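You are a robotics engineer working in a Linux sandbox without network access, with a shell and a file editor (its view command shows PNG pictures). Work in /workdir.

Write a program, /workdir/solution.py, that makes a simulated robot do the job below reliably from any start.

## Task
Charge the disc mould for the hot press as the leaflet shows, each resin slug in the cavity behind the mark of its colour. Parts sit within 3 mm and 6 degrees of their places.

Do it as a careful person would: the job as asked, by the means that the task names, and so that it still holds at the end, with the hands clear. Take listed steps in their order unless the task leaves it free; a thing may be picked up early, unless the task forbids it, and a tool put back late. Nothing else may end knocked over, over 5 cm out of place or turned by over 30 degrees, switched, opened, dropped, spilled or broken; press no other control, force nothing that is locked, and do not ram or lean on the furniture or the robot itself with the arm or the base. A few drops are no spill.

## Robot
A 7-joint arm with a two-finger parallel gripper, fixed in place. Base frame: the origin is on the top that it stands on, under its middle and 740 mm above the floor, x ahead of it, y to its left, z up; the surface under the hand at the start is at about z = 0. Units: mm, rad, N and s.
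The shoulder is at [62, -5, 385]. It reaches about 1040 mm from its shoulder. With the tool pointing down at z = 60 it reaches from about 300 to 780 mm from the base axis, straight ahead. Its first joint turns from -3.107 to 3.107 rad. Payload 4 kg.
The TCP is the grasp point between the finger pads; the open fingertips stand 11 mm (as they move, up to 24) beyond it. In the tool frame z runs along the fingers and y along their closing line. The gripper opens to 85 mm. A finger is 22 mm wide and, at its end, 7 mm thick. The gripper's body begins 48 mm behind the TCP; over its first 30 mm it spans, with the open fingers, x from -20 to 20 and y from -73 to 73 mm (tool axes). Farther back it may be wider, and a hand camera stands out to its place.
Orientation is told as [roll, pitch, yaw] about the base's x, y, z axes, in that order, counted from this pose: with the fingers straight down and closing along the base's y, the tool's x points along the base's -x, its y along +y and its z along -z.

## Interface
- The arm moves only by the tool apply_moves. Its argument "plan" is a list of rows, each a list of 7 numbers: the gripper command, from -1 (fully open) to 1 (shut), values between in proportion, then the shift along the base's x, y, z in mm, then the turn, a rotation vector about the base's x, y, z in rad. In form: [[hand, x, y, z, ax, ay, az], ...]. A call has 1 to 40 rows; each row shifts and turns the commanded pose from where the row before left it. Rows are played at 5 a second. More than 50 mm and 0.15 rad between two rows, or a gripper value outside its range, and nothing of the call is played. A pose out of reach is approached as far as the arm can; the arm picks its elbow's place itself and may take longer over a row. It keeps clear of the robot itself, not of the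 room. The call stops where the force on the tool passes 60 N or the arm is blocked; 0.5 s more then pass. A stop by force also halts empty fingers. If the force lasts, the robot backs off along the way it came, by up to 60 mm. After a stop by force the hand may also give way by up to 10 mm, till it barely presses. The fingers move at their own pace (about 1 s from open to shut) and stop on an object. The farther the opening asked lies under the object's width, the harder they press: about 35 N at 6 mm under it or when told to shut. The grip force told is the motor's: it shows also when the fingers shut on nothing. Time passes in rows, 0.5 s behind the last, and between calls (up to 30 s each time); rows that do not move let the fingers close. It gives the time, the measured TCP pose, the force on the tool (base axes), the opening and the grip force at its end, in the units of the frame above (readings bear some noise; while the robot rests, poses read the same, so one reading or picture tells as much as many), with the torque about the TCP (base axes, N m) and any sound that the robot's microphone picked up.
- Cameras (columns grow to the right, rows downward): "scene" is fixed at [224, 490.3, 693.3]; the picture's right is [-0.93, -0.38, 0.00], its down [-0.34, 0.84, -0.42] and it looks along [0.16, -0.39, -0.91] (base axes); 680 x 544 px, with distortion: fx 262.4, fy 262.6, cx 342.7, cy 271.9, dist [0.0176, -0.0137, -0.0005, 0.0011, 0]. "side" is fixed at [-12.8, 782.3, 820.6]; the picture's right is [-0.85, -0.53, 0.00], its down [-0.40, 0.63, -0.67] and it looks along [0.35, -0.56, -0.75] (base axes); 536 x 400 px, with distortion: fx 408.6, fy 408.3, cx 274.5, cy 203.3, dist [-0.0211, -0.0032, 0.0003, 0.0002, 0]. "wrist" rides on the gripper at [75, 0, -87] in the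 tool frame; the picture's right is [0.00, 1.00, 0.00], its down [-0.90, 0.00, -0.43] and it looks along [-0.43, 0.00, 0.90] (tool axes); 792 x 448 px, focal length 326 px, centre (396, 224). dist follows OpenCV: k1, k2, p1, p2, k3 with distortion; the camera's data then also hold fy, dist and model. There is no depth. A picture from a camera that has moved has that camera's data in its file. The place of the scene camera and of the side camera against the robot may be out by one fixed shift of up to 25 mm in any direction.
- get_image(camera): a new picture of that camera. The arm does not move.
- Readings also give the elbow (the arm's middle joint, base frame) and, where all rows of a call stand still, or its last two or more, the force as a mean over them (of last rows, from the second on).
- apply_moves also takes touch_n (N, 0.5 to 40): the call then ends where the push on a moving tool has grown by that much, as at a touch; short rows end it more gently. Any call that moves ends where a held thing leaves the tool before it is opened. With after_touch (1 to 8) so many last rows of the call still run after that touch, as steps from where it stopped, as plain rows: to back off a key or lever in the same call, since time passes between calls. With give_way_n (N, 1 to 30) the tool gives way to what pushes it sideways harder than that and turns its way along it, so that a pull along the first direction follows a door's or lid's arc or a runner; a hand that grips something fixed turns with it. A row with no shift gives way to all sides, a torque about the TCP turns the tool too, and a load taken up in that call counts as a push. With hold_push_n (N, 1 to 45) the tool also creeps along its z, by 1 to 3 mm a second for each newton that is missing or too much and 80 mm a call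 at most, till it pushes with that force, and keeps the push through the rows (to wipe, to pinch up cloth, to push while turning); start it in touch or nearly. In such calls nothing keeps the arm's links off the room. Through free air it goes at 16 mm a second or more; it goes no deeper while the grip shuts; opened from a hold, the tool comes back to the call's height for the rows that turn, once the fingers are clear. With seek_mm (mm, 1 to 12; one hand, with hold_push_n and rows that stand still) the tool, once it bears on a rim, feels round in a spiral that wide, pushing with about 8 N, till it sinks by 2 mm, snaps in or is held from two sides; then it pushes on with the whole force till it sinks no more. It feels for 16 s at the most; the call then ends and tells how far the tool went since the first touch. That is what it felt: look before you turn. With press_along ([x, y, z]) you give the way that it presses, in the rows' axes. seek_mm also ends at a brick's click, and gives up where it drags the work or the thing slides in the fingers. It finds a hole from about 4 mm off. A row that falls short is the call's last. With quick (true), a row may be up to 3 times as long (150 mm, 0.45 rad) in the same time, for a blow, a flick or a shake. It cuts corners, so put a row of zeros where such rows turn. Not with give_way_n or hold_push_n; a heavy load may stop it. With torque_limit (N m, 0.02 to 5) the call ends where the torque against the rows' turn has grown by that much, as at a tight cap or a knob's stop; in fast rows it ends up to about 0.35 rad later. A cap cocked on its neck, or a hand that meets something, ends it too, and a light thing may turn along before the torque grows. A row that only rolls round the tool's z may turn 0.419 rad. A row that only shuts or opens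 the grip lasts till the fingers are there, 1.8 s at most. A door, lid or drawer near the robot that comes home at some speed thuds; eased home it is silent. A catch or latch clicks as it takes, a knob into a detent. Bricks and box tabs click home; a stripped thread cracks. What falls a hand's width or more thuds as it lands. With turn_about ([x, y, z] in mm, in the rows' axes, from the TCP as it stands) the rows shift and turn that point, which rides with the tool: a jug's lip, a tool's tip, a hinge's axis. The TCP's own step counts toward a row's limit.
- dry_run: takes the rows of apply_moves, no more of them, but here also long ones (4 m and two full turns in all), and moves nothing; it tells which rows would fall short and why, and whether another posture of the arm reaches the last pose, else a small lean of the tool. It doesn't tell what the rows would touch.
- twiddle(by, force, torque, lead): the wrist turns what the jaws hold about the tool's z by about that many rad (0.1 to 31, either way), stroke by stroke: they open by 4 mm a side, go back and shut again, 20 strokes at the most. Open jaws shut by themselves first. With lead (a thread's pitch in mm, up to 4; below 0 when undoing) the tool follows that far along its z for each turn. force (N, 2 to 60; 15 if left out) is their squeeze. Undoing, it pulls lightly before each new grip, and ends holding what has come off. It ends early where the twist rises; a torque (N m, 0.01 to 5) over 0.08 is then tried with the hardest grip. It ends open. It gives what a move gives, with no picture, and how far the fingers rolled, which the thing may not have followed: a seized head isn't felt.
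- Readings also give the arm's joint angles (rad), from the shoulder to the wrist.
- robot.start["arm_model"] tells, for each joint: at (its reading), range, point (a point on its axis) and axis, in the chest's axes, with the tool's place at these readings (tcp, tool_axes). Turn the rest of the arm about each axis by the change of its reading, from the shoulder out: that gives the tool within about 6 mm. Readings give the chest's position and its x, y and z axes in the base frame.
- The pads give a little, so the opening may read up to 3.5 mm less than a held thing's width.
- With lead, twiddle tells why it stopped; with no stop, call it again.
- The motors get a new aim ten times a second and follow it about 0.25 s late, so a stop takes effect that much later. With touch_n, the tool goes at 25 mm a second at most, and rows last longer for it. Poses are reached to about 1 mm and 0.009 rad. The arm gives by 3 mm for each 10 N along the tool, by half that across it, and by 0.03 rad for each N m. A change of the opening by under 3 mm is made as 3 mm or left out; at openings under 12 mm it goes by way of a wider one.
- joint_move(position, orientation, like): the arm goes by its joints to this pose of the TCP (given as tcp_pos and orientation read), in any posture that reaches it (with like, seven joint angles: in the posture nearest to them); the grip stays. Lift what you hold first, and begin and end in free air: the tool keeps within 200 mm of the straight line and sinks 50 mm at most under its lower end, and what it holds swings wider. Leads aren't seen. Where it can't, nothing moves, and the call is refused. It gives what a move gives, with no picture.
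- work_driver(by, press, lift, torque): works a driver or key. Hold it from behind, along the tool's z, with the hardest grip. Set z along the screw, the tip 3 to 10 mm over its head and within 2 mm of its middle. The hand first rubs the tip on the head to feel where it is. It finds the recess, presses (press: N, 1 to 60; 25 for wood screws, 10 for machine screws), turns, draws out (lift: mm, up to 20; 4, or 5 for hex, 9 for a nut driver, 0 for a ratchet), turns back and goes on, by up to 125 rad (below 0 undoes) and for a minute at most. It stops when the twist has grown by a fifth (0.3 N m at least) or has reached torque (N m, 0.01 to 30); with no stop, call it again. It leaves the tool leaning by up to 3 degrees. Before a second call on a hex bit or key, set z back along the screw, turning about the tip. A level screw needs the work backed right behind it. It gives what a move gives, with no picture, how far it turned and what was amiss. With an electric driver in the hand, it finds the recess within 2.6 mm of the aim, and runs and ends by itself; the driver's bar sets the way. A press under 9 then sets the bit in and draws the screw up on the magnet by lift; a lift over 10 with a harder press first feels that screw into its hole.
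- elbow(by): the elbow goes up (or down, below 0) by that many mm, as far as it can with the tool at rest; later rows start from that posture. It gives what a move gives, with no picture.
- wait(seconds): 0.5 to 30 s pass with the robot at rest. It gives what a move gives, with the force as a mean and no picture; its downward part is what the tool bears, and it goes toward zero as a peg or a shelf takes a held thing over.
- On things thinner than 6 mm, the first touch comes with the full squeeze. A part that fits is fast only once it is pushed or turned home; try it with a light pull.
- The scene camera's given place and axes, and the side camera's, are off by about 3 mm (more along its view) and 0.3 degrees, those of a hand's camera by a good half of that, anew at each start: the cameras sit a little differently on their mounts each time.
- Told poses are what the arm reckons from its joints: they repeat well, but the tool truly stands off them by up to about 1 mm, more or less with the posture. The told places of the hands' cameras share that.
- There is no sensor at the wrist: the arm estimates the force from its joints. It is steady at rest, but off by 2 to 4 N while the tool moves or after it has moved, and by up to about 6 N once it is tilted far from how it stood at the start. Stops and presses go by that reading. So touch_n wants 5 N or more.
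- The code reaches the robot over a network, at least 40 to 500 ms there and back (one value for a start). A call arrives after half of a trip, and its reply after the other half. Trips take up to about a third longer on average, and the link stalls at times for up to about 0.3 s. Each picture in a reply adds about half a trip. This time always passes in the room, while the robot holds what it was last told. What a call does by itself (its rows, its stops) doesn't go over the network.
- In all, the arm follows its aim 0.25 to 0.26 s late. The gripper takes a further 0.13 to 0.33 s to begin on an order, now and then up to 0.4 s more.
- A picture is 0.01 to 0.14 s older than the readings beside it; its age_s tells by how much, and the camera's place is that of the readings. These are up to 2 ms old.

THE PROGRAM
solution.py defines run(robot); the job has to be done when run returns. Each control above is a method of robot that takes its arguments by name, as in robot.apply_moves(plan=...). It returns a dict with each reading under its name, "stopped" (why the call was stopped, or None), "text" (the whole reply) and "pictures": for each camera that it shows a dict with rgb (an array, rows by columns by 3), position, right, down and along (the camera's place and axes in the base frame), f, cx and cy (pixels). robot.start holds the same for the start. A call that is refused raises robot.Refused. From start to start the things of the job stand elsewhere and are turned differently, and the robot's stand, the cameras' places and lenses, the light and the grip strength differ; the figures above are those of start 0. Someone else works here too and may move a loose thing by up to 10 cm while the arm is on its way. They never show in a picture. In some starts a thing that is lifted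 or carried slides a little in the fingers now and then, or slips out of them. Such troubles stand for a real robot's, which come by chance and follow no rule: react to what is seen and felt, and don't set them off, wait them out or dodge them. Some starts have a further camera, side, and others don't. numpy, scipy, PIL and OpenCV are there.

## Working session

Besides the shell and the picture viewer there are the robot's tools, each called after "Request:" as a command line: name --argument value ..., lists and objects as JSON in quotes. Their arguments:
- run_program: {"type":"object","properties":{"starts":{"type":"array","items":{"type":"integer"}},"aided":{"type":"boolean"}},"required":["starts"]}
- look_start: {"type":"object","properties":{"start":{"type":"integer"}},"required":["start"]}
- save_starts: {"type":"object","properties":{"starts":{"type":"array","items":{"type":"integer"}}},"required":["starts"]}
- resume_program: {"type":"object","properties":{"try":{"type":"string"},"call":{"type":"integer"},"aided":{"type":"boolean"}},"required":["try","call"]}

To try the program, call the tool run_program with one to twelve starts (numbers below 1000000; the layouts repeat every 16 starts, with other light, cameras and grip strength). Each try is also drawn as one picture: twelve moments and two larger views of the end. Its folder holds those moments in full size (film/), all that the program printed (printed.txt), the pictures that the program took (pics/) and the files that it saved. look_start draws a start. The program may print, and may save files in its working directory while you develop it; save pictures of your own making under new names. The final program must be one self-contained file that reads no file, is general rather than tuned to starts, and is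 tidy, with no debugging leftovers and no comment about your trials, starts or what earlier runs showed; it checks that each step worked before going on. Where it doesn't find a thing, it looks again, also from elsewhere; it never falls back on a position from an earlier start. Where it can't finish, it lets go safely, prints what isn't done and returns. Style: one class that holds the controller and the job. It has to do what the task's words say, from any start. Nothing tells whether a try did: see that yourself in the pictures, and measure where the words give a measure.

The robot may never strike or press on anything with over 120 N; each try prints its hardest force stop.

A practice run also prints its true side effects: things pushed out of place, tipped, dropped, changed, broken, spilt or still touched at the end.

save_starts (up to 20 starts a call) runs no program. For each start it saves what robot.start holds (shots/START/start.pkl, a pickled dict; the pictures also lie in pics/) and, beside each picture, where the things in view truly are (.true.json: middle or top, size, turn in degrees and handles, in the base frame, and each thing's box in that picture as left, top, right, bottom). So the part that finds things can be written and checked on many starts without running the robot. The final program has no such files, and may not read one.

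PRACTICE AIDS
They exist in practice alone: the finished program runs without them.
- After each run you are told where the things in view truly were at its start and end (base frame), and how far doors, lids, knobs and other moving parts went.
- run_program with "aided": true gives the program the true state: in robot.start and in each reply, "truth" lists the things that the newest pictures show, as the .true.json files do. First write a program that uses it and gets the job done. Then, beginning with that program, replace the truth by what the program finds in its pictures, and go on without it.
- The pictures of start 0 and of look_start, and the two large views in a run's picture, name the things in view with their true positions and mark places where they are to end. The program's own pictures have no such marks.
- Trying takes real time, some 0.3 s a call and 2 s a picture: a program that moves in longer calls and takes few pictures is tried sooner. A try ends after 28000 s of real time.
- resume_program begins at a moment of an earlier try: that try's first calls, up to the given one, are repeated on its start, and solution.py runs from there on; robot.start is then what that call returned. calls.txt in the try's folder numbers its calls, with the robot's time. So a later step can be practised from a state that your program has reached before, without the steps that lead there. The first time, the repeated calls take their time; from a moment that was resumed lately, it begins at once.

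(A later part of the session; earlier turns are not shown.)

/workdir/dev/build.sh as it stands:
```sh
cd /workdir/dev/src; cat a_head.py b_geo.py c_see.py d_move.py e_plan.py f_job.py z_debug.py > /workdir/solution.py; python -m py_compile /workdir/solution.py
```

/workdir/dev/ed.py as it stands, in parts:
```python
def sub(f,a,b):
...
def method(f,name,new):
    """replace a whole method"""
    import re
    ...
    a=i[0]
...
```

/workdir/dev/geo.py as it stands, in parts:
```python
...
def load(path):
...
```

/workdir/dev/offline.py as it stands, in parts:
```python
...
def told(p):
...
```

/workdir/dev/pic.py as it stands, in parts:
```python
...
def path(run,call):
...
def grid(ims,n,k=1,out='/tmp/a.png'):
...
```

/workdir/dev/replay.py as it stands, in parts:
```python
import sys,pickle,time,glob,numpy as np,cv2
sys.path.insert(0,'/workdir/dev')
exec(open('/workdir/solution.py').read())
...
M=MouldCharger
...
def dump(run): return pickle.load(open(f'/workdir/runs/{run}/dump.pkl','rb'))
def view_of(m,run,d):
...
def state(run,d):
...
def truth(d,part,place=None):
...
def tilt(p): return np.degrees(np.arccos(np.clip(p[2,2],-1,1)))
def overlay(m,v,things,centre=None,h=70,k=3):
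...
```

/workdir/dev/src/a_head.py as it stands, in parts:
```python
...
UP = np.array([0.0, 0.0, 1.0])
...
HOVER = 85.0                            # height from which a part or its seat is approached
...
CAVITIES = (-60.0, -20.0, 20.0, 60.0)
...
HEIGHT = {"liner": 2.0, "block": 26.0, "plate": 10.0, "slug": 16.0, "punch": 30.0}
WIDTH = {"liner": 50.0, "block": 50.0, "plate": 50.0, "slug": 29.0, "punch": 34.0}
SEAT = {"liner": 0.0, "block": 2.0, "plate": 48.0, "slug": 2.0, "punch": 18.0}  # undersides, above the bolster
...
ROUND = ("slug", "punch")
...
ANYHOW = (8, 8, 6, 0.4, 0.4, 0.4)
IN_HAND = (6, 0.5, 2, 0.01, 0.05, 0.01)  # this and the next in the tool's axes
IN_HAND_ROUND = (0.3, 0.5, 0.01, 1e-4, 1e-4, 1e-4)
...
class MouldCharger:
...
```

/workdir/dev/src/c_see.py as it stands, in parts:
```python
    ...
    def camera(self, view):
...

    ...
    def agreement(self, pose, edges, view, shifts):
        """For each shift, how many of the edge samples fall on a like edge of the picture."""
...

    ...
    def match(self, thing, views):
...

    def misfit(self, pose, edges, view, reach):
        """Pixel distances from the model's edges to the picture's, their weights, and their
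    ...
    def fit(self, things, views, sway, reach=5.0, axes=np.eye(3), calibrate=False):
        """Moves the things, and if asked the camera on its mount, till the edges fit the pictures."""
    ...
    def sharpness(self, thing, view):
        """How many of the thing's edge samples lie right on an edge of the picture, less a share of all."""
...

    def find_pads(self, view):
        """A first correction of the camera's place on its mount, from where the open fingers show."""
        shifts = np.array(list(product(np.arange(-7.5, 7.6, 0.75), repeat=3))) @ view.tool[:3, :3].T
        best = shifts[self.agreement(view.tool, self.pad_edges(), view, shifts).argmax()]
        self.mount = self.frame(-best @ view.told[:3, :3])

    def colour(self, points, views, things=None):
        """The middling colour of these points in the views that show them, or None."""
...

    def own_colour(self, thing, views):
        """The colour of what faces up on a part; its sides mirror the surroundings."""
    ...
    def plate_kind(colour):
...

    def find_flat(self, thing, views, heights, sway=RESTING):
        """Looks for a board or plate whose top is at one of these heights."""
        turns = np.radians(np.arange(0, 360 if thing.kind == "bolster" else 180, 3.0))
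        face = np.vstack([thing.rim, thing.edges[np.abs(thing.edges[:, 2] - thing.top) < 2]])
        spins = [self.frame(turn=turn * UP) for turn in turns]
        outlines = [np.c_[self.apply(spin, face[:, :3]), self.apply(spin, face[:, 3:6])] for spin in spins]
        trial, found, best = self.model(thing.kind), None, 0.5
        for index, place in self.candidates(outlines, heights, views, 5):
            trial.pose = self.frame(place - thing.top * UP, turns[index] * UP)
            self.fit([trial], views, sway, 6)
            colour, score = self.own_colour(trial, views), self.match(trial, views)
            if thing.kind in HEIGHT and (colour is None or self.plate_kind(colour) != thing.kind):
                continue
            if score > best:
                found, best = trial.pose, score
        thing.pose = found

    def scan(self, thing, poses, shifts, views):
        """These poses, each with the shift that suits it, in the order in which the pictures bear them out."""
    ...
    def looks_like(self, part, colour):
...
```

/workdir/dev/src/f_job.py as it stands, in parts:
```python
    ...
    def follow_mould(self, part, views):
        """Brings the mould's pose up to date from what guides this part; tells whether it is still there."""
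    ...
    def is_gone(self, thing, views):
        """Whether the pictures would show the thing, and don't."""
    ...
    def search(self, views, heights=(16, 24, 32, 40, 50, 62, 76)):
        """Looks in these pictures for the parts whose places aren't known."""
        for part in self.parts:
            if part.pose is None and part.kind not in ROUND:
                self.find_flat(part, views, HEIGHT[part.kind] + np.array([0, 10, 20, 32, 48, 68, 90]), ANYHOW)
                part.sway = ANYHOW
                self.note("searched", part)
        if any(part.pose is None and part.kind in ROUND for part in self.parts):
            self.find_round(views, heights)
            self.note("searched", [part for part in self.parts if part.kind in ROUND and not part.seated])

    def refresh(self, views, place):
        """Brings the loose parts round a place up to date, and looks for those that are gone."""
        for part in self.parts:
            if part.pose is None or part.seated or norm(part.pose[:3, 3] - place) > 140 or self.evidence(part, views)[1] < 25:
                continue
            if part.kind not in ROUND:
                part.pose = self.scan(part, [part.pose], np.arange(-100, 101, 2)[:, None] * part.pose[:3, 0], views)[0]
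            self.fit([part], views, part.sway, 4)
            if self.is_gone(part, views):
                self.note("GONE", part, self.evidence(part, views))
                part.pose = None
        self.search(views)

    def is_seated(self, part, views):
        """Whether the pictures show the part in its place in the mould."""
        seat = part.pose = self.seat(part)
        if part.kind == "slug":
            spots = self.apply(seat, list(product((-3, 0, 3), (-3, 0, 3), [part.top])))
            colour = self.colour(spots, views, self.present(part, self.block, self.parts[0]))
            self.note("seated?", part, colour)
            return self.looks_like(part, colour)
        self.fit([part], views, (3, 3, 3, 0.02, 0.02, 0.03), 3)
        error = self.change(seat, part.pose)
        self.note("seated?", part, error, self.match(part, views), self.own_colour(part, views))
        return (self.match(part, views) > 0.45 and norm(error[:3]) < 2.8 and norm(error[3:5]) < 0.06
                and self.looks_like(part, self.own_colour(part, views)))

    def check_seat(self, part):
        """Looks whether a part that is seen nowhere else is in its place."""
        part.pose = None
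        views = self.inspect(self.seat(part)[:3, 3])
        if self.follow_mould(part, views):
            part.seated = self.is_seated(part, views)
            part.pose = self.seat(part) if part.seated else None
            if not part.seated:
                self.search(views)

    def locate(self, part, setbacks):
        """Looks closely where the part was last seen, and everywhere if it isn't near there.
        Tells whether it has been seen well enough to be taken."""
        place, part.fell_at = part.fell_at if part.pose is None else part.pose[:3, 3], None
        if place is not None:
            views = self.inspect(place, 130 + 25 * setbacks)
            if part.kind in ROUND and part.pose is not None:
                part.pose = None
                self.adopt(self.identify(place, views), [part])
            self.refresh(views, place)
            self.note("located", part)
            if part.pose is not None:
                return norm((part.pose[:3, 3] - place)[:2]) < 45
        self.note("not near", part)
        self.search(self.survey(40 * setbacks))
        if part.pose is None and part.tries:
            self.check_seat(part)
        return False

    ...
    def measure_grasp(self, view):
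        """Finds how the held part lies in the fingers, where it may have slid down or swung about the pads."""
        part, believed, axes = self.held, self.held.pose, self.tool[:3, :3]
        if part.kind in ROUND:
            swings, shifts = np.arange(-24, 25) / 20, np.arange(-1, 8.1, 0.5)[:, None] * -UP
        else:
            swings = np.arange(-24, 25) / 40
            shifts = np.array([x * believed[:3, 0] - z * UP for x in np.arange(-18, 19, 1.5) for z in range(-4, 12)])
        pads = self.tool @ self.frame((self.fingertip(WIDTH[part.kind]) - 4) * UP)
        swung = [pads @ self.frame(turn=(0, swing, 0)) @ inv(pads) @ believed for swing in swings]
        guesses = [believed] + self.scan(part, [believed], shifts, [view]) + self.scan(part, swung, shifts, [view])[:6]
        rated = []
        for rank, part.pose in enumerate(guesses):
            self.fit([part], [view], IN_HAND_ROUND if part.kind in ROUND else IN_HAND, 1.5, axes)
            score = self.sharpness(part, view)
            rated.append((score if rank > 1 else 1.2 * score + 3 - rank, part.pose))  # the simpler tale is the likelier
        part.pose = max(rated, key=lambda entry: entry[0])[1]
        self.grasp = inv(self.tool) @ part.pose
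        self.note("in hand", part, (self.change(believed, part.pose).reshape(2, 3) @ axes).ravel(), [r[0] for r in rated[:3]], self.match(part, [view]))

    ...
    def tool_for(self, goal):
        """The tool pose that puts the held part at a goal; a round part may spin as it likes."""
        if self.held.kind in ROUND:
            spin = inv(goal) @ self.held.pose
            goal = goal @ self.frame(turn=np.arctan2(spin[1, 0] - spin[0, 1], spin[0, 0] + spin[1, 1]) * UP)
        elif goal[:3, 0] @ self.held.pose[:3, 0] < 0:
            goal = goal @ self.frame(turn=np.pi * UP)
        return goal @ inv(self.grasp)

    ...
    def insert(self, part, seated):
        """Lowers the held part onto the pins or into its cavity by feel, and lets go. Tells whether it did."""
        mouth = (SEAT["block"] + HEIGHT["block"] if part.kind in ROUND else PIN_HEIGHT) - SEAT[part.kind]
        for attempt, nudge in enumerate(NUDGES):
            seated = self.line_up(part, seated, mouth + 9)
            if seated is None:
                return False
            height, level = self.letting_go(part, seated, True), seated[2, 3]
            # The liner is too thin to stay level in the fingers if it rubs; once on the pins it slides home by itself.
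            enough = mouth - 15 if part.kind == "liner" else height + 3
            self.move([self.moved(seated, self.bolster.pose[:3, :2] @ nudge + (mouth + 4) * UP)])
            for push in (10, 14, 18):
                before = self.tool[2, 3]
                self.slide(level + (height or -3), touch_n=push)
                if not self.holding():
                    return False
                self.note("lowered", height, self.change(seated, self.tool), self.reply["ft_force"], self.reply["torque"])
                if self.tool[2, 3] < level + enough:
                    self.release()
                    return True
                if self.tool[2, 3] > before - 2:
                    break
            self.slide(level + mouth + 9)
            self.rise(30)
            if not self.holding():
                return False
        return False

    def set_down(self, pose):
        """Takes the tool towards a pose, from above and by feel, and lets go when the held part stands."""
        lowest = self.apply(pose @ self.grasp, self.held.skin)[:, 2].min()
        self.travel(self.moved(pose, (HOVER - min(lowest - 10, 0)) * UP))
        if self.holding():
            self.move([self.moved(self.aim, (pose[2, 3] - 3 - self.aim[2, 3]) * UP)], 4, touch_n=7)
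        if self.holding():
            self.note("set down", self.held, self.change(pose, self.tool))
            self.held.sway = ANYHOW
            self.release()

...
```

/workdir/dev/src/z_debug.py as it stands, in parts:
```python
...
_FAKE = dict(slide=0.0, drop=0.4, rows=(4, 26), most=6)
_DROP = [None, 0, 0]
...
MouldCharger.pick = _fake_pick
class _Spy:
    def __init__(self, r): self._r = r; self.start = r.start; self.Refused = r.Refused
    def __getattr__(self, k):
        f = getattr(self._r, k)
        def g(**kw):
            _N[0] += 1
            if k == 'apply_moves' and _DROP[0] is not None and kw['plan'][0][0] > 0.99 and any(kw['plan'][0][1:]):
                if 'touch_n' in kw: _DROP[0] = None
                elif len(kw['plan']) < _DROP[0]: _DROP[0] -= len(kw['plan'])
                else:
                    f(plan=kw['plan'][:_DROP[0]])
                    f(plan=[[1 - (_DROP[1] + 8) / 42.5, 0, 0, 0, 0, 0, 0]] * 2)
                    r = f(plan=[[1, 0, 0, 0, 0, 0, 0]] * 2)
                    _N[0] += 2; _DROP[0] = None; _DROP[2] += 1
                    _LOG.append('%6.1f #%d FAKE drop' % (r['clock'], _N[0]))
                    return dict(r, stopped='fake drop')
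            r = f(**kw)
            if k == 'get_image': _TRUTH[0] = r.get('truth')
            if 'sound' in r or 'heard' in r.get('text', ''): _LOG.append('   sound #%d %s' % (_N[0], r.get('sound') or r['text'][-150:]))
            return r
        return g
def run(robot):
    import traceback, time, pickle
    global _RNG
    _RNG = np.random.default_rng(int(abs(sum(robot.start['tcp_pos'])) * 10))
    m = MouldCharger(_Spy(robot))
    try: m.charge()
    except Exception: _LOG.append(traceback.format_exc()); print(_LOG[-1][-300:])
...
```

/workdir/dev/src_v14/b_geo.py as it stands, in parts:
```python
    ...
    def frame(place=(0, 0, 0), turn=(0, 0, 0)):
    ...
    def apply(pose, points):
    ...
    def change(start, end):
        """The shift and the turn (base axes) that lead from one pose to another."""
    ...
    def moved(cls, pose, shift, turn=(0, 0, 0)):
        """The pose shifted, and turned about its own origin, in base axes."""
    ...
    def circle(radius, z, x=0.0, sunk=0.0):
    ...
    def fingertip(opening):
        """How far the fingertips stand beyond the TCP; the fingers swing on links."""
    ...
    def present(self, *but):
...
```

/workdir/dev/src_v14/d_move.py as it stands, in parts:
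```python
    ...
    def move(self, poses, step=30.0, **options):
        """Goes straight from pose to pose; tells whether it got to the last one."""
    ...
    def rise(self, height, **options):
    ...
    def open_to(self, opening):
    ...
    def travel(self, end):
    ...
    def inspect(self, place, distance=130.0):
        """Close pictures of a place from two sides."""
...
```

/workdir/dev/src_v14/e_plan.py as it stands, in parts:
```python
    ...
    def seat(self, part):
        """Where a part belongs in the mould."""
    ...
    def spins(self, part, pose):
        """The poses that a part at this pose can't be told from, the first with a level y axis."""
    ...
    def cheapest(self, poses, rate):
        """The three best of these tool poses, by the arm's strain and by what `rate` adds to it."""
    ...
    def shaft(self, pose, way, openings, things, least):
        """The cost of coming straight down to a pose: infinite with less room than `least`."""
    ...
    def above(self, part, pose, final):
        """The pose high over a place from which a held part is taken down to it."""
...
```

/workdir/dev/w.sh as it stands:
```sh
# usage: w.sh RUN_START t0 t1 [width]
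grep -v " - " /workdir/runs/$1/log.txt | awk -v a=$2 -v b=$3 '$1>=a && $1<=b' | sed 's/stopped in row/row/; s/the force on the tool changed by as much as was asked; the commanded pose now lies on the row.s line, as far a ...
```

```bash
cd /workdir; cat > /tmp/e3.py <<'EOF'
import sys; sys.path.insert(0,'/workdir/dev')
from ed import *
sub('f_job.py','''        rated = []
        for rank, part.pose in enumerate(guesses):
            self.fit([part], [view], IN_HAND_ROUND if part.kind in ROUND else IN_HAND, 1.5, axes)
            score = self.sharpness(part, view)
            rated.append((score if rank > 1 else 1.2 * score + 3 - rank, part.pose))  # the simpler tale is the likelier
        part.pose = max(rated, key=lambda entry: entry[0])[1]
''','''        self.best_fit(part, guesses, 2, [view], IN_HAND_ROUND if part.kind in ROUND else IN_HAND, 1.5, axes)
''')
sub('f_job.py',', [r[0] for r in rated[:3]]','')
sub('c_see.py','''    def find_pads(self, view):''','''    def best_fit(self, thing, guesses, likely, views, *freedom):
        """Fits the thing from each guess and keeps the sharpest fit; the first guesses are the likely ones."""
        rated = []
        for rank, thing.pose in enumerate(guesses):
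            self.fit([thing], views, *freedom)
            score = sum(self.sharpness(thing, view) for view in views)
            rated.append((1.2 * score + 3 - rank if rank < likely else score, thing.pose))
        thing.pose = max(rated, key=lambda entry: entry[0])[1]

    def fit_leaning(self, plate, views):
        """Fits a plate that may lean on something, and so seem farther away or nearer than it is."""
        believed = plate.pose
        sight = np.mean([view.told[:3, 3] for view in views], axis=0) - believed[:3, 3]
        shifts = np.array([depth * sight / norm(sight) + (x, y, 0)
                           for depth, x, y in product(range(-24, 25, 3), (-3, 0, 3), (-3, 0, 3))])
        level = self.frame(believed[:3, 3], np.arctan2(believed[1, 0], believed[0, 0]) * UP)
        poses = [level @ self.frame(turn=(0, pitch, 0)) @ self.frame(turn=(roll, 0, 0))
                 for pitch, roll in product(np.linspace(-0.4, 0.4, 9), np.linspace(-0.8, 0.8, 9))]
        self.best_fit(plate, [believed] + self.scan(plate, poses, shifts, views)[:4], 1, views, ANYHOW, 4)

    def find_pads(self, view):''')
sub('f_job.py','''            self.fit([part], views, part.sway, 4)
            if self.is_gone(part, views):''','''            self.fit([part], views, part.sway, 4)
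            if part.kind not in ROUND and self.match(part, views) < 0.8:
                self.fit_leaning(part, views)
            if self.is_gone(part, views):''')
sub('c_see.py','''            self.fit([trial], views, sway, 6)
''','''            self.fit([trial], views, sway, 6)
            if sway is ANYHOW and 0.25 < self.match(trial, views) < 0.8:
                self.fit_leaning(trial, views)
''')
sub('f_job.py','''        if self.held.kind in ROUND:
            spin = inv(goal)''','''        if self.held.kind == "slug" and goal[:3, 2] @ self.held.pose[:3, 2] < 0:
            goal = goal @ self.frame(turn=(np.pi, 0, 0))
        if self.held.kind in ROUND:
            spin = inv(goal)''')
EOF
python /tmp/e3.py; sh dev/build.sh; cat > dev/lean.py <<'EOF'
import sys; sys.path.insert(0,'/workdir/dev')
from replay import *
for run,idx,lo,hi in (('015_start59',0,56,170),('015_start52',1,92,125),('015_start61',1,92,115),('015_start55',1,92,105),('014_start35',0,62,170)):
    D=[d for d in dump(run) if lo<d['call']<hi and d['caller']=='inspect']
    for a,b in zip(D[::2],D[1::2]):
        m,v1=state(run,a); v2=view_of(m,run,b); p=m.parts[idx]; V=[v1,v2]; out=[]
        for mode in ('refresh','search'):
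            p.pose=a['poses'][5+idx]; t=time.time()
            if mode=='refresh':
                if p.pose is None: continue
                m.refresh(V,p.pose[:3,3])
            else: p.pose=None; m.search(V)
            if p.pose is None: out.append(mode+' LOST'); continue
            x=truth(b,p); out.append('%s %s t%.0f/%d m%.2f %.1fs'%(mode,p.pose[:3,3]-x['centre'],tilt(p.pose),x['tilt'],m.match(p,V),time.time()-t))
        print(run,b['call'],' | '.join(out))
EOF
python dev/lean.py
```

```text
015_start59 63 search [ 1.03 -0.25  0.74] t23/21 m0.93 7.1s
015_start59 78 refresh [ 0.98 -0.28  0.6 ] t22/21 m0.93 0.1s | search [ 0.96 -0.26  0.85] t23/21 m0.93 7.0s
015_start59 97 search [ 0.47 -0.78  0.54] t26/25 m0.94 7.3s
015_start59 105 refresh [ 0.18 -0.81  0.43] t26/25 m0.94 0.4s | search [ 0.18 -0.82  0.43] t26/25 m0.94 6.6s
015_start59 113 refresh [ 0.3  -0.73  0.28] t26/25 m0.94 0.4s | search [ 0.3  -0.74  0.26] t26/25 m0.94 6.9s
015_start59 121 refresh [ 0.32 -0.84  0.75] t26/25 m0.93 0.4s | search [  2.39  -0.7  -12.9 ] t9/25 m0.69 6.6s
015_start59 129 refresh [ 0.28 -0.8   0.34] t26/25 m0.94 0.4s | search [ 0.28 -0.8   0.32] t26/25 m0.94 6.4s
015_start59 137 refresh [ 0.33 -0.76  0.57] t26/25 m0.94 0.4s | search [ 0.33 -0.75  0.57] t26/25 m0.94 6.8s
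015_start59 151 refresh [  1.66   1.63 -12.34] t6/25 m0.69 0.5s | search [ 0.32 -0.66  0.47] t26/25 m0.95 7.4s
015_start59 159 refresh [ 0.26 -0.67  0.43] t26/25 m0.94 0.5s | search [ 0.26 -0.67  0.44] t26/25 m0.94 7.4s
015_start59 167 refresh [ 0.37 -0.61  0.84] t26/25 m0.94 0.5s | search [ 0.4  -0.59  0.7 ] t26/25 m0.94 7.7s
015_start52 99 search [0.65 0.69 0.57] t1/0 m0.96 10.4s
015_start52 122 search [ 0.28 -0.04  0.93] t12/12 m0.97 9.9s
015_start61 99 search [-0.37 -0.67  0.76] t11/11 m0.97 10.6s
015_start61 111 refresh [-0.23 -0.82  1.33] t12/11 m0.97 0.1s | search [-0.31 -0.82  1.19] t11/11 m0.97 10.2s
015_start55 99 search [-1.01 -0.83 -0.12] t7/7 m0.96 10.4s
014_start35 69 search [-1.38  5.46 -1.73] t8/9 m0.62 9.5s
014_start35 100 refresh [ 0.03 -0.02  1.04] t10/9 m0.93 0.4s | search [ 0.04 -0.02  1.06] t10/9 m0.93 7.8s
014_start35 129 search LOST
014_start35 160 refresh [ 0.05 -0.05  0.23] t10/9 m0.94 0.4s | search [-0.06 -0.13 -0.04] t10/9 m0.94 7.6s
```

```bash
cd /workdir; sed -i 's/\[:4\], 1, views, ANYHOW, 4)/[:4], 0, views, ANYHOW, 4)/' dev/src/c_see.py; sh dev/build.sh; cat > dev/rim.py <<'EOF'
import sys; sys.path.insert(0,'/workdir/dev')
from replay import *
import re
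ims=[]
for run in sys.argv[1:]:
    D=dump(run); out=[]
    for l in open(f'/workdir/runs/{run}/log.txt'):
        g=re.search(r'#(\d+) seated\? slug(\d)',l)
        if not g: continue
        c,i=int(g[1]),int(g[2]); a,b=[d for d in D if d['call']<=c][-2:]
        m,v1=state(run,a); v2=view_of(m,run,b); V=[v1,v2]; p=m.parts[2+i]; p.pose=None
        m.follow_mould(p,V)
        rim=np.array(M.circle(15.1,m.block.top,CAVITIES[i],1.0))
        out.append('%.2f/%.2f'%tuple(m.agreement(m.block.pose,rim,v,[(0,0,0)])[0]/len(rim) for v in V))
        if len(ims)<16: ims+=[overlay(m,v,[],m.seat(p)[:3,3],45,2) for v in V]
    print(run,out)
grid(ims,8)
EOF
python dev/rim.py 015_start52 015_start55 015_start61 014_start33 014_start36 014_start42
```

```text
015_start52 ['0.99/0.85', '0.99/0.99', '0.99/0.99', '0.99/0.99']
015_start55 ['0.98/0.90', '0.99/0.99', '0.99/0.99', '0.99/0.99']
015_start61 ['0.98/0.80', '0.99/0.99', '0.99/0.99', '0.99/0.99']
014_start33 ['0.98/0.91', '0.99/0.99', '0.58/0.54', '0.99/0.99']
014_start36 ['0.81/0.98', '0.99/0.99', '0.99/0.99', '0.99/0.99']
014_start42 ['0.98/0.82', '0.99/0.99', '0.99/0.99', '0.99/0.99']
```

View /tmp/a.png

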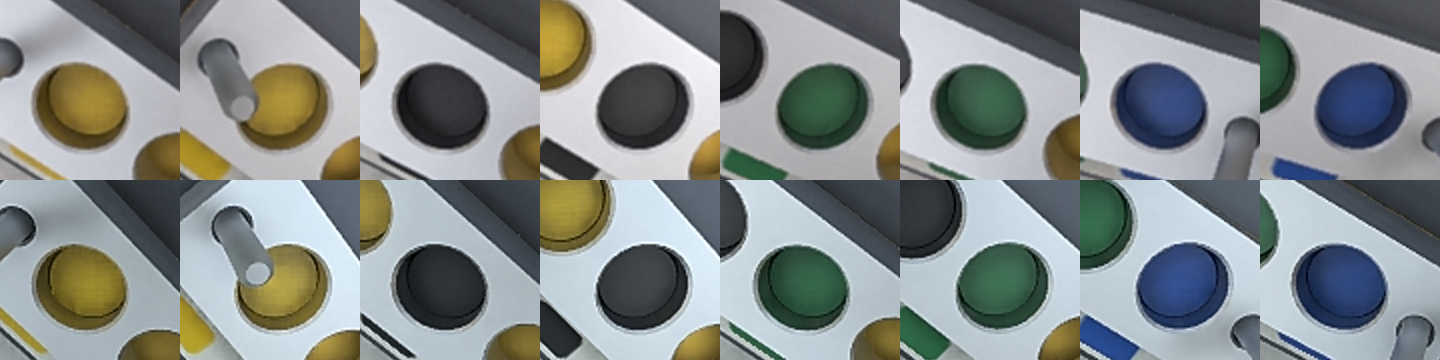

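```bash
cd /workdir; cat > dev/rim.py <<'EOF'
import sys; sys.path.insert(0,'/workdir/dev')
from replay import *
import re
ims=[]
def ring(m,V,i,depth,r):
    e=np.array(M.circle(r,m.block.top-depth,CAVITIES[i])); tot=n=0; sh=0
    for v in V:
        eye=M.apply(inv(m.block.pose),m.camera(v)[:3,3]); q=e[:,:3]+(eye-e[:,:3])*(depth/(eye[2]-e[:,2:3]))
        k=e[norm(q[:,:2]-(CAVITIES[i],0),axis=1)<12.5]
        if len(k): tot+=m.agreement(m.block.pose,k,v,[(0,0,0)])[0]; n+=len(k); sh+=m.misfit(m.block.pose,k,v,1.0)[1].sum()
    return tot/max(n,1),sh/max(n,1)
for run in sys.argv[1:]:
    D=dump(run); out=[]
    for l in open(f'/workdir/runs/{run}/log.txt'):
        g=re.search(r'#(\d+) seated\? slug(\d)',l)
        if not g: continue
        c,i=int(g[1]),int(g[2]); a,b=[d for d in D if d['call']<=c][-2:]
        m,v1=state(run,a); v2=view_of(m,run,b); V=[v1,v2]; p=m.parts[2+i]; p.pose=None
        m.follow_mould(p,V)
        def col(j): return m.colour(M.apply(m.block.pose,list(product(np.array((-3,0,3))+CAVITIES[j],(-3,0,3),[3]))),V,[m.bolster])
        s='%s %d full %.2f/%.2f %.2f/%.2f'%((run,i)+ring(m,V,i,10,14.6)+ring(m,V,i,26,15))+' %s'%col(i)
        if i<3: s+='  empty %.2f/%.2f %.2f/%.2f'%(ring(m,V,i+1,10,14.6)+ring(m,V,i+1,26,15))+' %s'%col(i+1)
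        print(s)
        if i==2: ims+=[overlay(m,v,[],m.seat(p)[:3,3],70,2) for v in V]
grid(ims,6,0.85)
EOF
python dev/rim.py 015_start52 015_start55 015_start61 014_start33 014_start36 014_start42
```

```text
015_start52 0 full 0.62/0.09 0.42/0.17 [0.86 0.73 0.3 ]  empty 0.01/0.01 0.53/0.03 [0.61 0.5  0.22]
015_start52 1 full 0.30/0.08 0.35/0.05 [0.3  0.3  0.32]  empty 0.14/0.02 0.56/0.03 [0.62 0.5  0.23]
015_start52 2 full 0.41/0.07 0.40/0.11 [0.31 0.54 0.4 ]  empty 0.07/0.03 0.54/0.04 [0.62 0.51 0.22]
015_start52 3 full 0.41/0.07 0.47/0.11 [0.28 0.39 0.7 ]
015_start55 0 full 0.66/0.13 0.36/0.20 [0.87 0.74 0.26]  empty -0.00/0.05 0.61/0.05 [0.62 0.51 0.23]
015_start55 1 full 0.53/0.21 0.23/0.06 [0.29 0.29 0.31]  empty 0.09/0.01 0.59/0.03 [0.63 0.52 0.24]
015_start55 2 full 0.52/0.26 0.34/0.10 [0.3  0.52 0.38]  empty -0.04/0.04 0.56/0.04 [0.63 0.52 0.23]
015_start55 3 full 0.58/0.21 0.43/0.18 [0.27 0.38 0.66]
015_start61 0 full 0.66/0.08 0.26/0.13 [0.89 0.75 0.26]  empty 0.05/0.02 0.57/0.03 [0.64 0.52 0.23]
015_start61 1 full 0.48/0.18 0.22/0.02 [0.29 0.29 0.3 ]  empty 0.06/0.05 0.58/0.03 [0.65 0.53 0.24]
015_start61 2 full 0.49/0.17 0.35/0.06 [0.31 0.54 0.4 ]  empty 0.08/0.04 0.55/0.06 [0.64 0.52 0.23]
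015_start61 3 full 0.61/0.11 0.34/0.04 [0.27 0.4  0.71]
014_start33 0 full 0.74/0.12 0.39/0.13 [0.9  0.76 0.26]  empty 0.03/0.01 0.63/0.04 [0.62 0.51 0.23]
014_start33 1 full 0.44/0.31 0.27/0.07 [0.31 0.31 0.33]  empty 0.11/0.04 0.58/0.03 [0.62 0.51 0.23]
014_start33 2 full -0.11/0.03 -0.11/0.05 [0.24 0.52 0.33]  empty 0.07/0.06 0.61/0.05 [0.62 0.51 0.23]
014_start33 3 full 0.55/0.13 0.38/0.16 [0.28 0.41 0.71]
014_start36 0 full 0.53/0.08 0.37/0.14 [0.86 0.73 0.29]  empty 0.06/0.05 0.57/0.04 [0.61 0.49 0.22]
014_start36 1 full 0.30/0.16 0.29/0.06 [0.3  0.3  0.32]  empty 0.13/0.02 0.56/0.06 [0.64 0.52 0.23]
014_start36 2 full 0.38/0.14 0.33/0.11 [0.32 0.54 0.41]  empty -0.03/0.02 0.54/0.04 [0.63 0.51 0.23]
014_start36 3 full 0.43/0.14 0.42/0.14 [0.29 0.41 0.7 ]
014_start42 0 full 0.62/0.09 0.22/0.15 [0.88 0.74 0.27]  empty 0.03/0.06 0.46/0.04 [0.59 0.48 0.22]
014_start42 1 full 0.11/0.13 0.19/0.08 [0.3  0.3  0.32]  empty 0.03/0.03 0.43/0.03 [0.57 0.46 0.21]
014_start42 2 full 0.49/0.16 0.23/0.08 [0.32 0.53 0.4 ]  empty 0.07/0.04 0.41/0.03 [0.58 0.47 0.21]
014_start42 3 full 0.42/0.10 0.25/0.09 [0.29 0.4  0.71]
```

View /tmp/a.png

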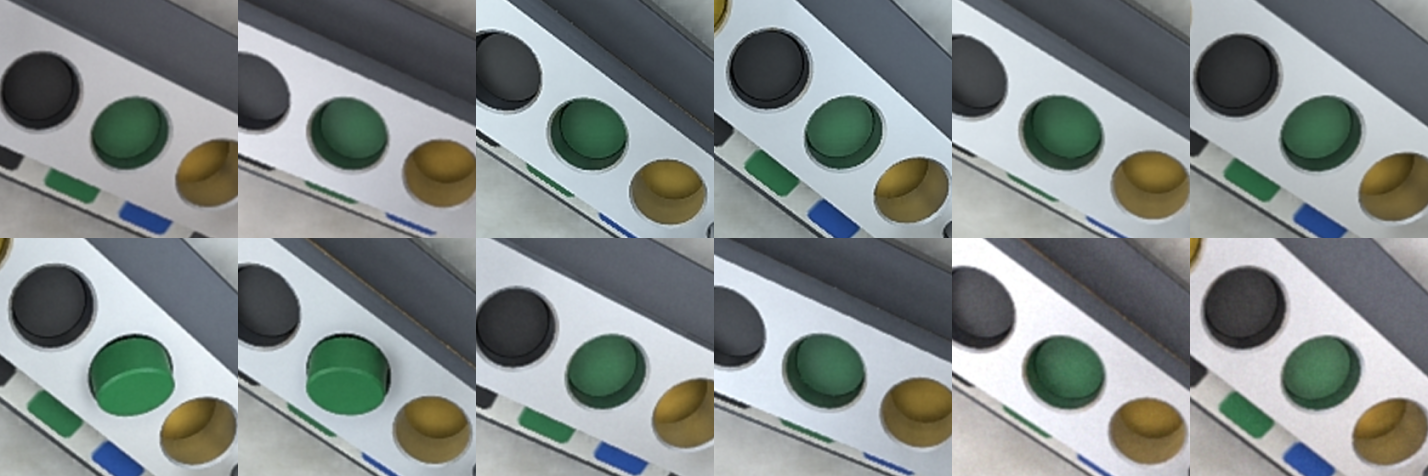

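```bash
cd /workdir; grep -v " - " runs/014_start33/log.txt | grep -n "slug2@" | grep -v searched | cut -c1-170 | head -14; sh dev/w.sh 014_start33 455 500 170 | grep -v "searched \["; grep -v " - " runs/014_start33/log.txt | grep -E "lowered|seated\? punch" | tail -14 | cut -c1-170; python - <<'EOF'
import pickle
D=pickle.load(open('/workdir/runs/014_start33/dump.pkl','rb'))
last=None
for d in D:
    for x in d['truth'] or []:
        if 'green' in x['name']:
            s=(list(x['centre']),x['tilt'])
            if s!=last: print(d['call'],s)
            last=s
EOF
```

```text
34: 179.0 #106 GONE slug2@[259.5 390.1 16.0] y0.0 t0.0 [[2.15] 35]
128: 423.0 #276 located slug2@[258.5 381.8 16.0] y0.0 t0.0
130: 428.2 #281 approach slug2@[258.0 382.0 16.0] y0.0 t0.0 0.91
131: 430.6 #284 approach slug2@[258.6 382.0 16.0] y0.0 t0.0 0.91
135: 441.0 #291 in hand slug2@[357.7 177.9 112.7] y-25.4 t28.2 [-3.44 0.12 1.02 -0.000 -0.49 -0.000] 16.5 0.91 | err [-0.28 -0.12 0.68] tilt 24
138: 441.0 #291 PUT BACK slug2@[357.7 177.9 112.7] y-25.4 t28.2
140: 449.6 #293 set down slug2@[258.8 381.3 16.6] y-0.3 t3.8 [0.43 0.13 0.49 -0.000 -0.002 -0.004]
141: 459.1 #302 located slug2@[258.6 382.1 16.0] y0.1 t0.0
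143: 464.8 #307 approach slug2@[259.1 382.4 16.0] y0.0 t0.0 0.91
144: 467.1 #310 approach slug2@[259.0 382.2 16.0] y0.1 t0.0 0.91
148: 477.0 #317 in hand slug2@[183.4 179.9 111.6] y-24.7 t21.6 [-0.43 -0.16 2.65 0.001 0.38 -0.000] 17.4 0.83 | err [-2.63 -2.07 -2.36] tilt 24
152: 480.4 #320 in hand slug2@[280.2 180.2 63.8] y-23.2 t0.2 [0.061 0.084 -0.000 0.000 -0.000 -0.000] 19.3 0.68 | err [-2.80 -2.77 -1.18] tilt 3
157: 492.7 #331 seated? slug2@[279.6 180.4 29.0] y-89.9 t0.0 [0.24 0.52 0.33]
 459.1 #302 located slug2@[258.6 382.1 16.0] y0.1 t0.0
 459.1 #303 plan slug True 3.76 T[-2.74 0.000 23.5] tilt -8 [1.10 476.3 39.5 -0.010 0.14 0.073] [0.70 329.8 52.5 -0.009 0.14 0.066]
 464.8 #307 approach slug2@[259.1 382.4 16.0] y0.0 t0.0 0.91
 467.1 #310 approach slug2@[259.0 382.2 16.0] y0.1 t0.0 0.91
 471.6 #313 gripped 28.8 41.5 [-0.26 -0.085 -0.23 -0.002 -0.001 0.001] [-0.30 -1.20 1.50]
 473.4 #314 FAKE slide -0.42 [2.52 0.16 -0.86 0.002 0.42 0.000]
 477.0 #317 kept -0.57 0.27
 477.0 #317 in hand slug2@[183.4 179.9 111.6] y-24.7 t21.6 [-0.43 -0.16 2.65 0.001 0.38 -0.000] 17.4 0.83 | err [-2.63 -2.07 -2.36] tilt 24
 477.0 #317 mould [0.050 -0.090 -0.000 0.000 -0.000 0.003] [[129.1] 137] block@[279.7 200.2 34.0] y-89.9 t0.0
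 477.0 #317 align [103.2 6.73 -50.8 -0.26 0.27 -0.000] [0.30 1.30 -1.70]
 480.4 #320 kept 19.3 0.68
 480.4 #320 in hand slug2@[280.2 180.2 63.8] y-23.2 t0.2 [0.061 0.084 -0.000 0.000 -0.000 -0.000] 19.3 0.68 | err [-2.80 -2.77 -1.18] tilt 3
 480.4 #320 mould [-0.12 -0.13 0.002 0.000 0.000 -0.001] [[182.2] 205] block@[279.6 200.1 34.0] y-89.9 t0.0
 480.4 #320 align [-0.55 -0.074 0.15 -0.004 -0.000 -0.000] [-0.40 -0.70 1.10]
 482.7 #322 lowered 22.2 [0.051 0.17 23.8 0.001 0.001 0.001] [-1.10 -0.70 7.40] [0.22 -0.31 0.14]
 492.7 #331 mould [-0.041 0.29 -0.000 0.000 0.000 -0.000] [[452.2] 518] block@[279.6 200.4 34.0] y-89.9 t0.0
 492.7 #331 seated? slug2@[279.6 180.4 29.0] y-89.9 t0.0 [0.24 0.52 0.33]
 499.4 #337 located slug3@[258.2 513.8 16.0] y0.1 t0.0
 499.4 #338 plan slug True 3.84 T[-2.74 0.000 23.5] tilt -8 [1.20 596.4 39.5 0.006 0.14 -0.040] [0.66 299.2 52.5 -0.070 0.12 0.53]
 251.2 #138 lowered 0.000 [0.28 0.10 0.92 0.014 -0.017 0.002] [-0.90 0.30 -2.00] [0.16 0.050 0.13]
 327.7 #200 lowered 20.8 [0.12 0.36 20.6 -0.005 0.004 0.001] [-0.90 0.40 1.20] [-0.010 0.030 0.060]
 408.5 #261 lowered 20.5 [0.25 -0.38 20.1 0.005 0.009 -0.000] [-0.30 -0.50 0.50] [0.21 0.030 -0.050]
 482.7 #322 lowered 22.2 [0.051 0.17 23.8 0.001 0.001 0.001] [-1.10 -0.70 7.40] [0.22 -0.31 0.14]
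 587.9 #403 lowered 22.2 [0.15 0.15 21.8 0.001 0.002 0.000] [-0.40 1.40 0.000] [-0.41 -0.12 0.050]
 632.6 #438 lowered 0.000 [0.45 0.11 -0.14 0.001 0.005 -0.001] [-1.10 -0.80 6.50] [0.000 -0.12 0.15]
 642.7 #447 seated? punch0@[279.8 261.0 52.8] y-90.0 t0.9 [0.33 -0.12 0.76 0.015 -0.001 0.000] 0.84 [0.88 0.90 0.94]
 672.5 #473 lowered 0.000 [0.084 0.14 0.043 0.008 -0.001 -0.000] [-0.40 0.40 5.30] [-0.17 0.020 0.10]
 683.7 #482 seated? punch1@[279.9 221.2 53.6] y-90.0 t0.3 [0.28 0.079 1.63 0.005 -0.003 -0.000] 0.83 [0.88 0.90 0.94]
 717.4 #508 lowered 0.000 [-0.23 0.055 -0.35 -0.004 -0.004 0.000] [1.80 -0.90 7.00] [0.000 0.25 0.030]
 729.1 #517 seated? punch2@[279.7 181.2 53.4] y-89.9 t0.4 [0.006 -0.40 1.38 0.004 -0.006 -0.000] 0.83 [0.88 0.90 0.93]
 836.0 #595 lowered 0.000 [-0.23 -0.47 0.64 0.004 -0.004 -0.000] [0.50 -1.50 -1.20] [0.13 0.090 0.17]
 847.0 #604 seated? punch3@[279.2 140.6 52.1] y-89.9 t0.2 [-0.23 -0.64 0.069 0.004 -0.002 0.000] 0.82 [0.87 0.89 0.92]
 884.6 #630 lowered 0.000 [0.056 0.21 0.72 0.016 0.001 0.002] [-0.80 -0.50 -1.60] [-0.10 -0.15 0.17]
4 ([259.0, 381.0, 16.0], 0)
291 ([358.0, 178.0, 112.0], 24)
299 ([259.0, 382.0, 16.0], 0)
317 ([186.0, 182.0, 114.0], 24)
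320 ([283.0, 183.0, 65.0], 3)
328 ([279.0, 179.0, 49.0], 30)
409 ([279.0, 179.0, 49.0], 31)
444 ([279.0, 180.0, 49.0], 31)
506 ([280.0, 181.0, 29.0], 0)
```

```bash
cd /workdir; cat > /tmp/e4.py <<'EOF'
import sys; sys.path.insert(0,'/workdir/dev')
from ed import *
method('f_job.py','is_seated','''
    def cavity_ring(self, part, views, depth):
        """How well the pictures show a ring at a depth in the part's cavity, as far as they see into it."""
        middle = (CAVITIES[part.cavity], 0)
        ring, total, count = np.array(self.circle(14.9, self.block.top - depth, middle[0])), 0.0, 0
        for view in views:
            sights = self.apply(inv(self.block.pose), self.camera(view)[:3, 3]) - ring[:, :3]
            at_mouth = ring[:, :2] + depth * sights[:, :2] / sights[:, 2:]
            seen = ring[norm(at_mouth - middle, axis=1) < 15.6 - 0.3 * min(depth, 10)]
            if len(seen):
                total += self.agreement(self.block.pose, seen, view, [(0, 0, 0)])[0]
                count += len(seen)
        return total / max(count, 1)

    def is_seated(self, part, views):
        """Whether the pictures show the part in its place in the mould."""
        seat = part.pose = self.seat(part)
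        if part.kind == "slug":
            spots = self.apply(seat, list(product((-3, 0, 3), (-3, 0, 3), [part.top])))
            colour = self.colour(spots, views, self.present(part, self.block, self.parts[0]))
            rim, top, floor = (self.cavity_ring(part, views, depth) for depth in (0.5, 10, HEIGHT["block"]))
            self.note("seated?", part, colour, rim, top, floor)
            # An empty cavity shows the brass of the liner, which passes for yellow.
            return (self.looks_like(part, colour) and rim > 0.75
                    and (self.plate_kind(colour) != "liner" or top > floor - 0.2))
        self.fit([part], views, (3, 3, 3, 0.02, 0.02, 0.03), 3)
        error = self.change(seat, part.pose)
        self.note("seated?", part, error, self.match(part, views), self.own_colour(part, views))
        return (self.match(part, views) > 0.45 and norm(error[:3]) < 2.8 and norm(error[3:5]) < 0.06
                and self.looks_like(part, self.own_colour(part, views)))
''')
method('f_job.py','check_seat','''
    def off_seat(self, part, place):
        """How far a place is from the part's own in the mould, seen from above."""
        return norm((place - self.seat(part)[:3, 3])[:2])

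    def check_seat(self, part, may_tamp=True):
        """Looks whether a part that is seen nowhere else is in its place."""
        part.pose = None
        views = self.inspect(self.seat(part)[:3, 3])
        if not self.follow_mould(part, views):
            return
        part.seated = self.is_seated(part, views)
        part.pose = self.seat(part) if part.seated else None
        if not part.seated:
            self.search(views)
            if (may_tamp and part.kind in ROUND and self.cavity_ring(part, views, 0.5) <= 0.75
                    and (part.pose is None or self.off_seat(part, part.pose[:3, 3]) < 9)):
                self.tamp(part)
                self.check_seat(part, False)
''')
sub('f_job.py','''        if place is not None:
            views = self.inspect(place, 130''','''        if place is not None and part.pose is None and self.off_seat(part, place) < 35:
            self.check_seat(part)
            return False
        if place is not None:
            views = self.inspect(place, 130''')
sub('f_job.py','''    def set_down(self, pose):''','''    def tamp(self, part):
        """Presses with the shut fingertips on a round part that leans in the mouth of its cavity."""
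        level = max(part.top, SEAT["block"] + HEIGHT["block"] + 2 - SEAT[part.kind] - part.top)
        tips = [self.frame((level + 11 * abs(tilt)) * UP, (0, np.pi + tilt, 0)) @ self.frame(-self.fingertip(0) * UP)
                for tilt in (0, 0.25, -0.25)]
        poses = [spin @ tip for spin in self.spins(part, self.seat(part)) for tip in tips]
        options = self.cheapest(poses, lambda pose: (self.shaft(pose, UP, (0, 0), self.present(part), 0.9), pose))
        self.open_to(0)
        if options and self.travel(self.moved(options[0][1], 50 * UP)):
            self.move([options[0][1]], 4, touch_n=20)
            self.note("tamped", self.change(options[0][1], self.tool))
            self.rise(HOVER)

    def set_down(self, pose):''')
sub('f_job.py','''else height + 3
''','''else height + (1 if height else 3)
''')
sub('f_job.py','''        """Looks in these pictures for the parts whose places aren't known."""
        for part in self.parts:
            if part.pose is None and part.kind not in ROUND:''','''        """Looks in these pictures for the parts whose places aren't known."""
        if not views:
            return
        for part in self.parts:
            if part.pose is None and part.kind not in ROUND:''')
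EOF
python /tmp/e4.py; sh dev/build.sh; cat > dev/rim.py <<'EOF'
import sys; sys.path.insert(0,'/workdir/dev')
from replay import *
import re
for run in sys.argv[1:]:
    D=dump(run); out=[]
    for l in open(f'/workdir/runs/{run}/log.txt'):
        g=re.search(r'#(\d+) seated\? slug(\d)',l)
        if not g: continue
        c,i=int(g[1]),int(g[2]); a,b=[d for d in D if d['call']<=c][-2:]
        m,v1=state(run,a); v2=view_of(m,run,b); V=[v1,v2]; p=m.parts[2+i]; p.pose=None
        m.follow_mould(p,V); ok=m.is_seated(p,V)
        s='%s %d %s '%(run,i,ok)+str(np.array([m.cavity_ring(p,V,d) for d in (.5,10,26)]))
        if i<3: s+='  empty '+str(np.array([m.cavity_ring(m.parts[3+i],V,d) for d in (.5,10,26)]))
        print(s)
EOF
python dev/rim.py 015_start52 015_start55 015_start61 014_start33 014_start36 014_start42
```

```text
015_start52 0 True [0.9  0.58 0.42]  empty [ 0.98 -0.    0.52]
015_start52 1 True [0.99 0.27 0.34]  empty [0.97 0.11 0.51]
015_start52 2 True [0.99 0.33 0.4 ]  empty [0.97 0.07 0.52]
015_start52 3 True [0.98 0.34 0.46]
015_start55 0 True [0.91 0.63 0.3 ]  empty [ 0.97 -0.01  0.57]
015_start55 1 True [0.98 0.5  0.22]  empty [0.97 0.08 0.55]
015_start55 2 True [0.98 0.56 0.34]  empty [ 0.97 -0.03  0.55]
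015_start55 3 True [0.98 0.61 0.42]
015_start61 0 True [0.89 0.63 0.24]  empty [0.97 0.06 0.53]
015_start61 1 True [0.99 0.51 0.21]  empty [0.97 0.04 0.53]
015_start61 2 True [0.99 0.48 0.32]  empty [0.98 0.09 0.51]
015_start61 3 True [0.99 0.57 0.34]
014_start33 0 True [0.94 0.66 0.36]  empty [0.98 0.03 0.58]
014_start33 1 True [0.99 0.42 0.24]  empty [0.98 0.1  0.52]
014_start33 2 False [ 0.51 -0.09 -0.04]  empty [0.98 0.07 0.58]
014_start33 3 True [0.98 0.53 0.36]
014_start36 0 True [0.89 0.56 0.34]  empty [0.98 0.05 0.53]
014_start36 1 True [0.99 0.26 0.23]  empty [0.97 0.11 0.52]
014_start36 2 True [0.98 0.39 0.32]  empty [ 0.97 -0.02  0.49]
014_start36 3 True [0.97 0.36 0.42]
014_start42 0 True [0.9  0.48 0.22]  empty [0.97 0.03 0.41]
014_start42 1 True [0.99 0.11 0.2 ]  empty [0.98 0.03 0.39]
014_start42 2 True [0.99 0.42 0.22]  empty [0.98 0.05 0.36]
014_start42 3 True [0.99 0.37 0.23]
```

```bash
cd /workdir; cat > /tmp/e5.py <<'EOF'
import sys; sys.path.insert(0,'/workdir/dev')
from ed import *
sub('z_debug.py',"most=6)","most=3, mouth=0.35)")
sub('z_debug.py',"class _Spy:","""_slide, _RNG2 = MouldCharger.slide, np.random.default_rng(3)
def _fake_slide(self, level, **options):
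    if options and self.held and not getattr(self.held, 'faked', 0) and _RNG2.random() < _FAKE['mouth']:
        part, a = self.held, _RNG2.uniform(0, 7)
        part.faked, _DROP[0] = 1, None
        r = _RNG2.uniform(2, 6)
        self.move([self.moved(self.aim, (r * np.cos(a), r * np.sin(a), 3))])
        self.open_to(WIDTH[part.kind] + 8); self.open_to(0)
        self.note('FAKE mouth drop', r)
        return
    _slide(self, level, **options)
MouldCharger.slide = _fake_slide
class _Spy:""")
sub('z_debug.py',"""    global _RNG
""","""    global _RNG, _RNG2
    _RNG2 = np.random.default_rng(int(abs(sum(robot.start['tcp_pos'])) * 10) + 1)
""")
EOF
python /tmp/e5.py; sh dev/build.sh
```

```text
(no output)
```

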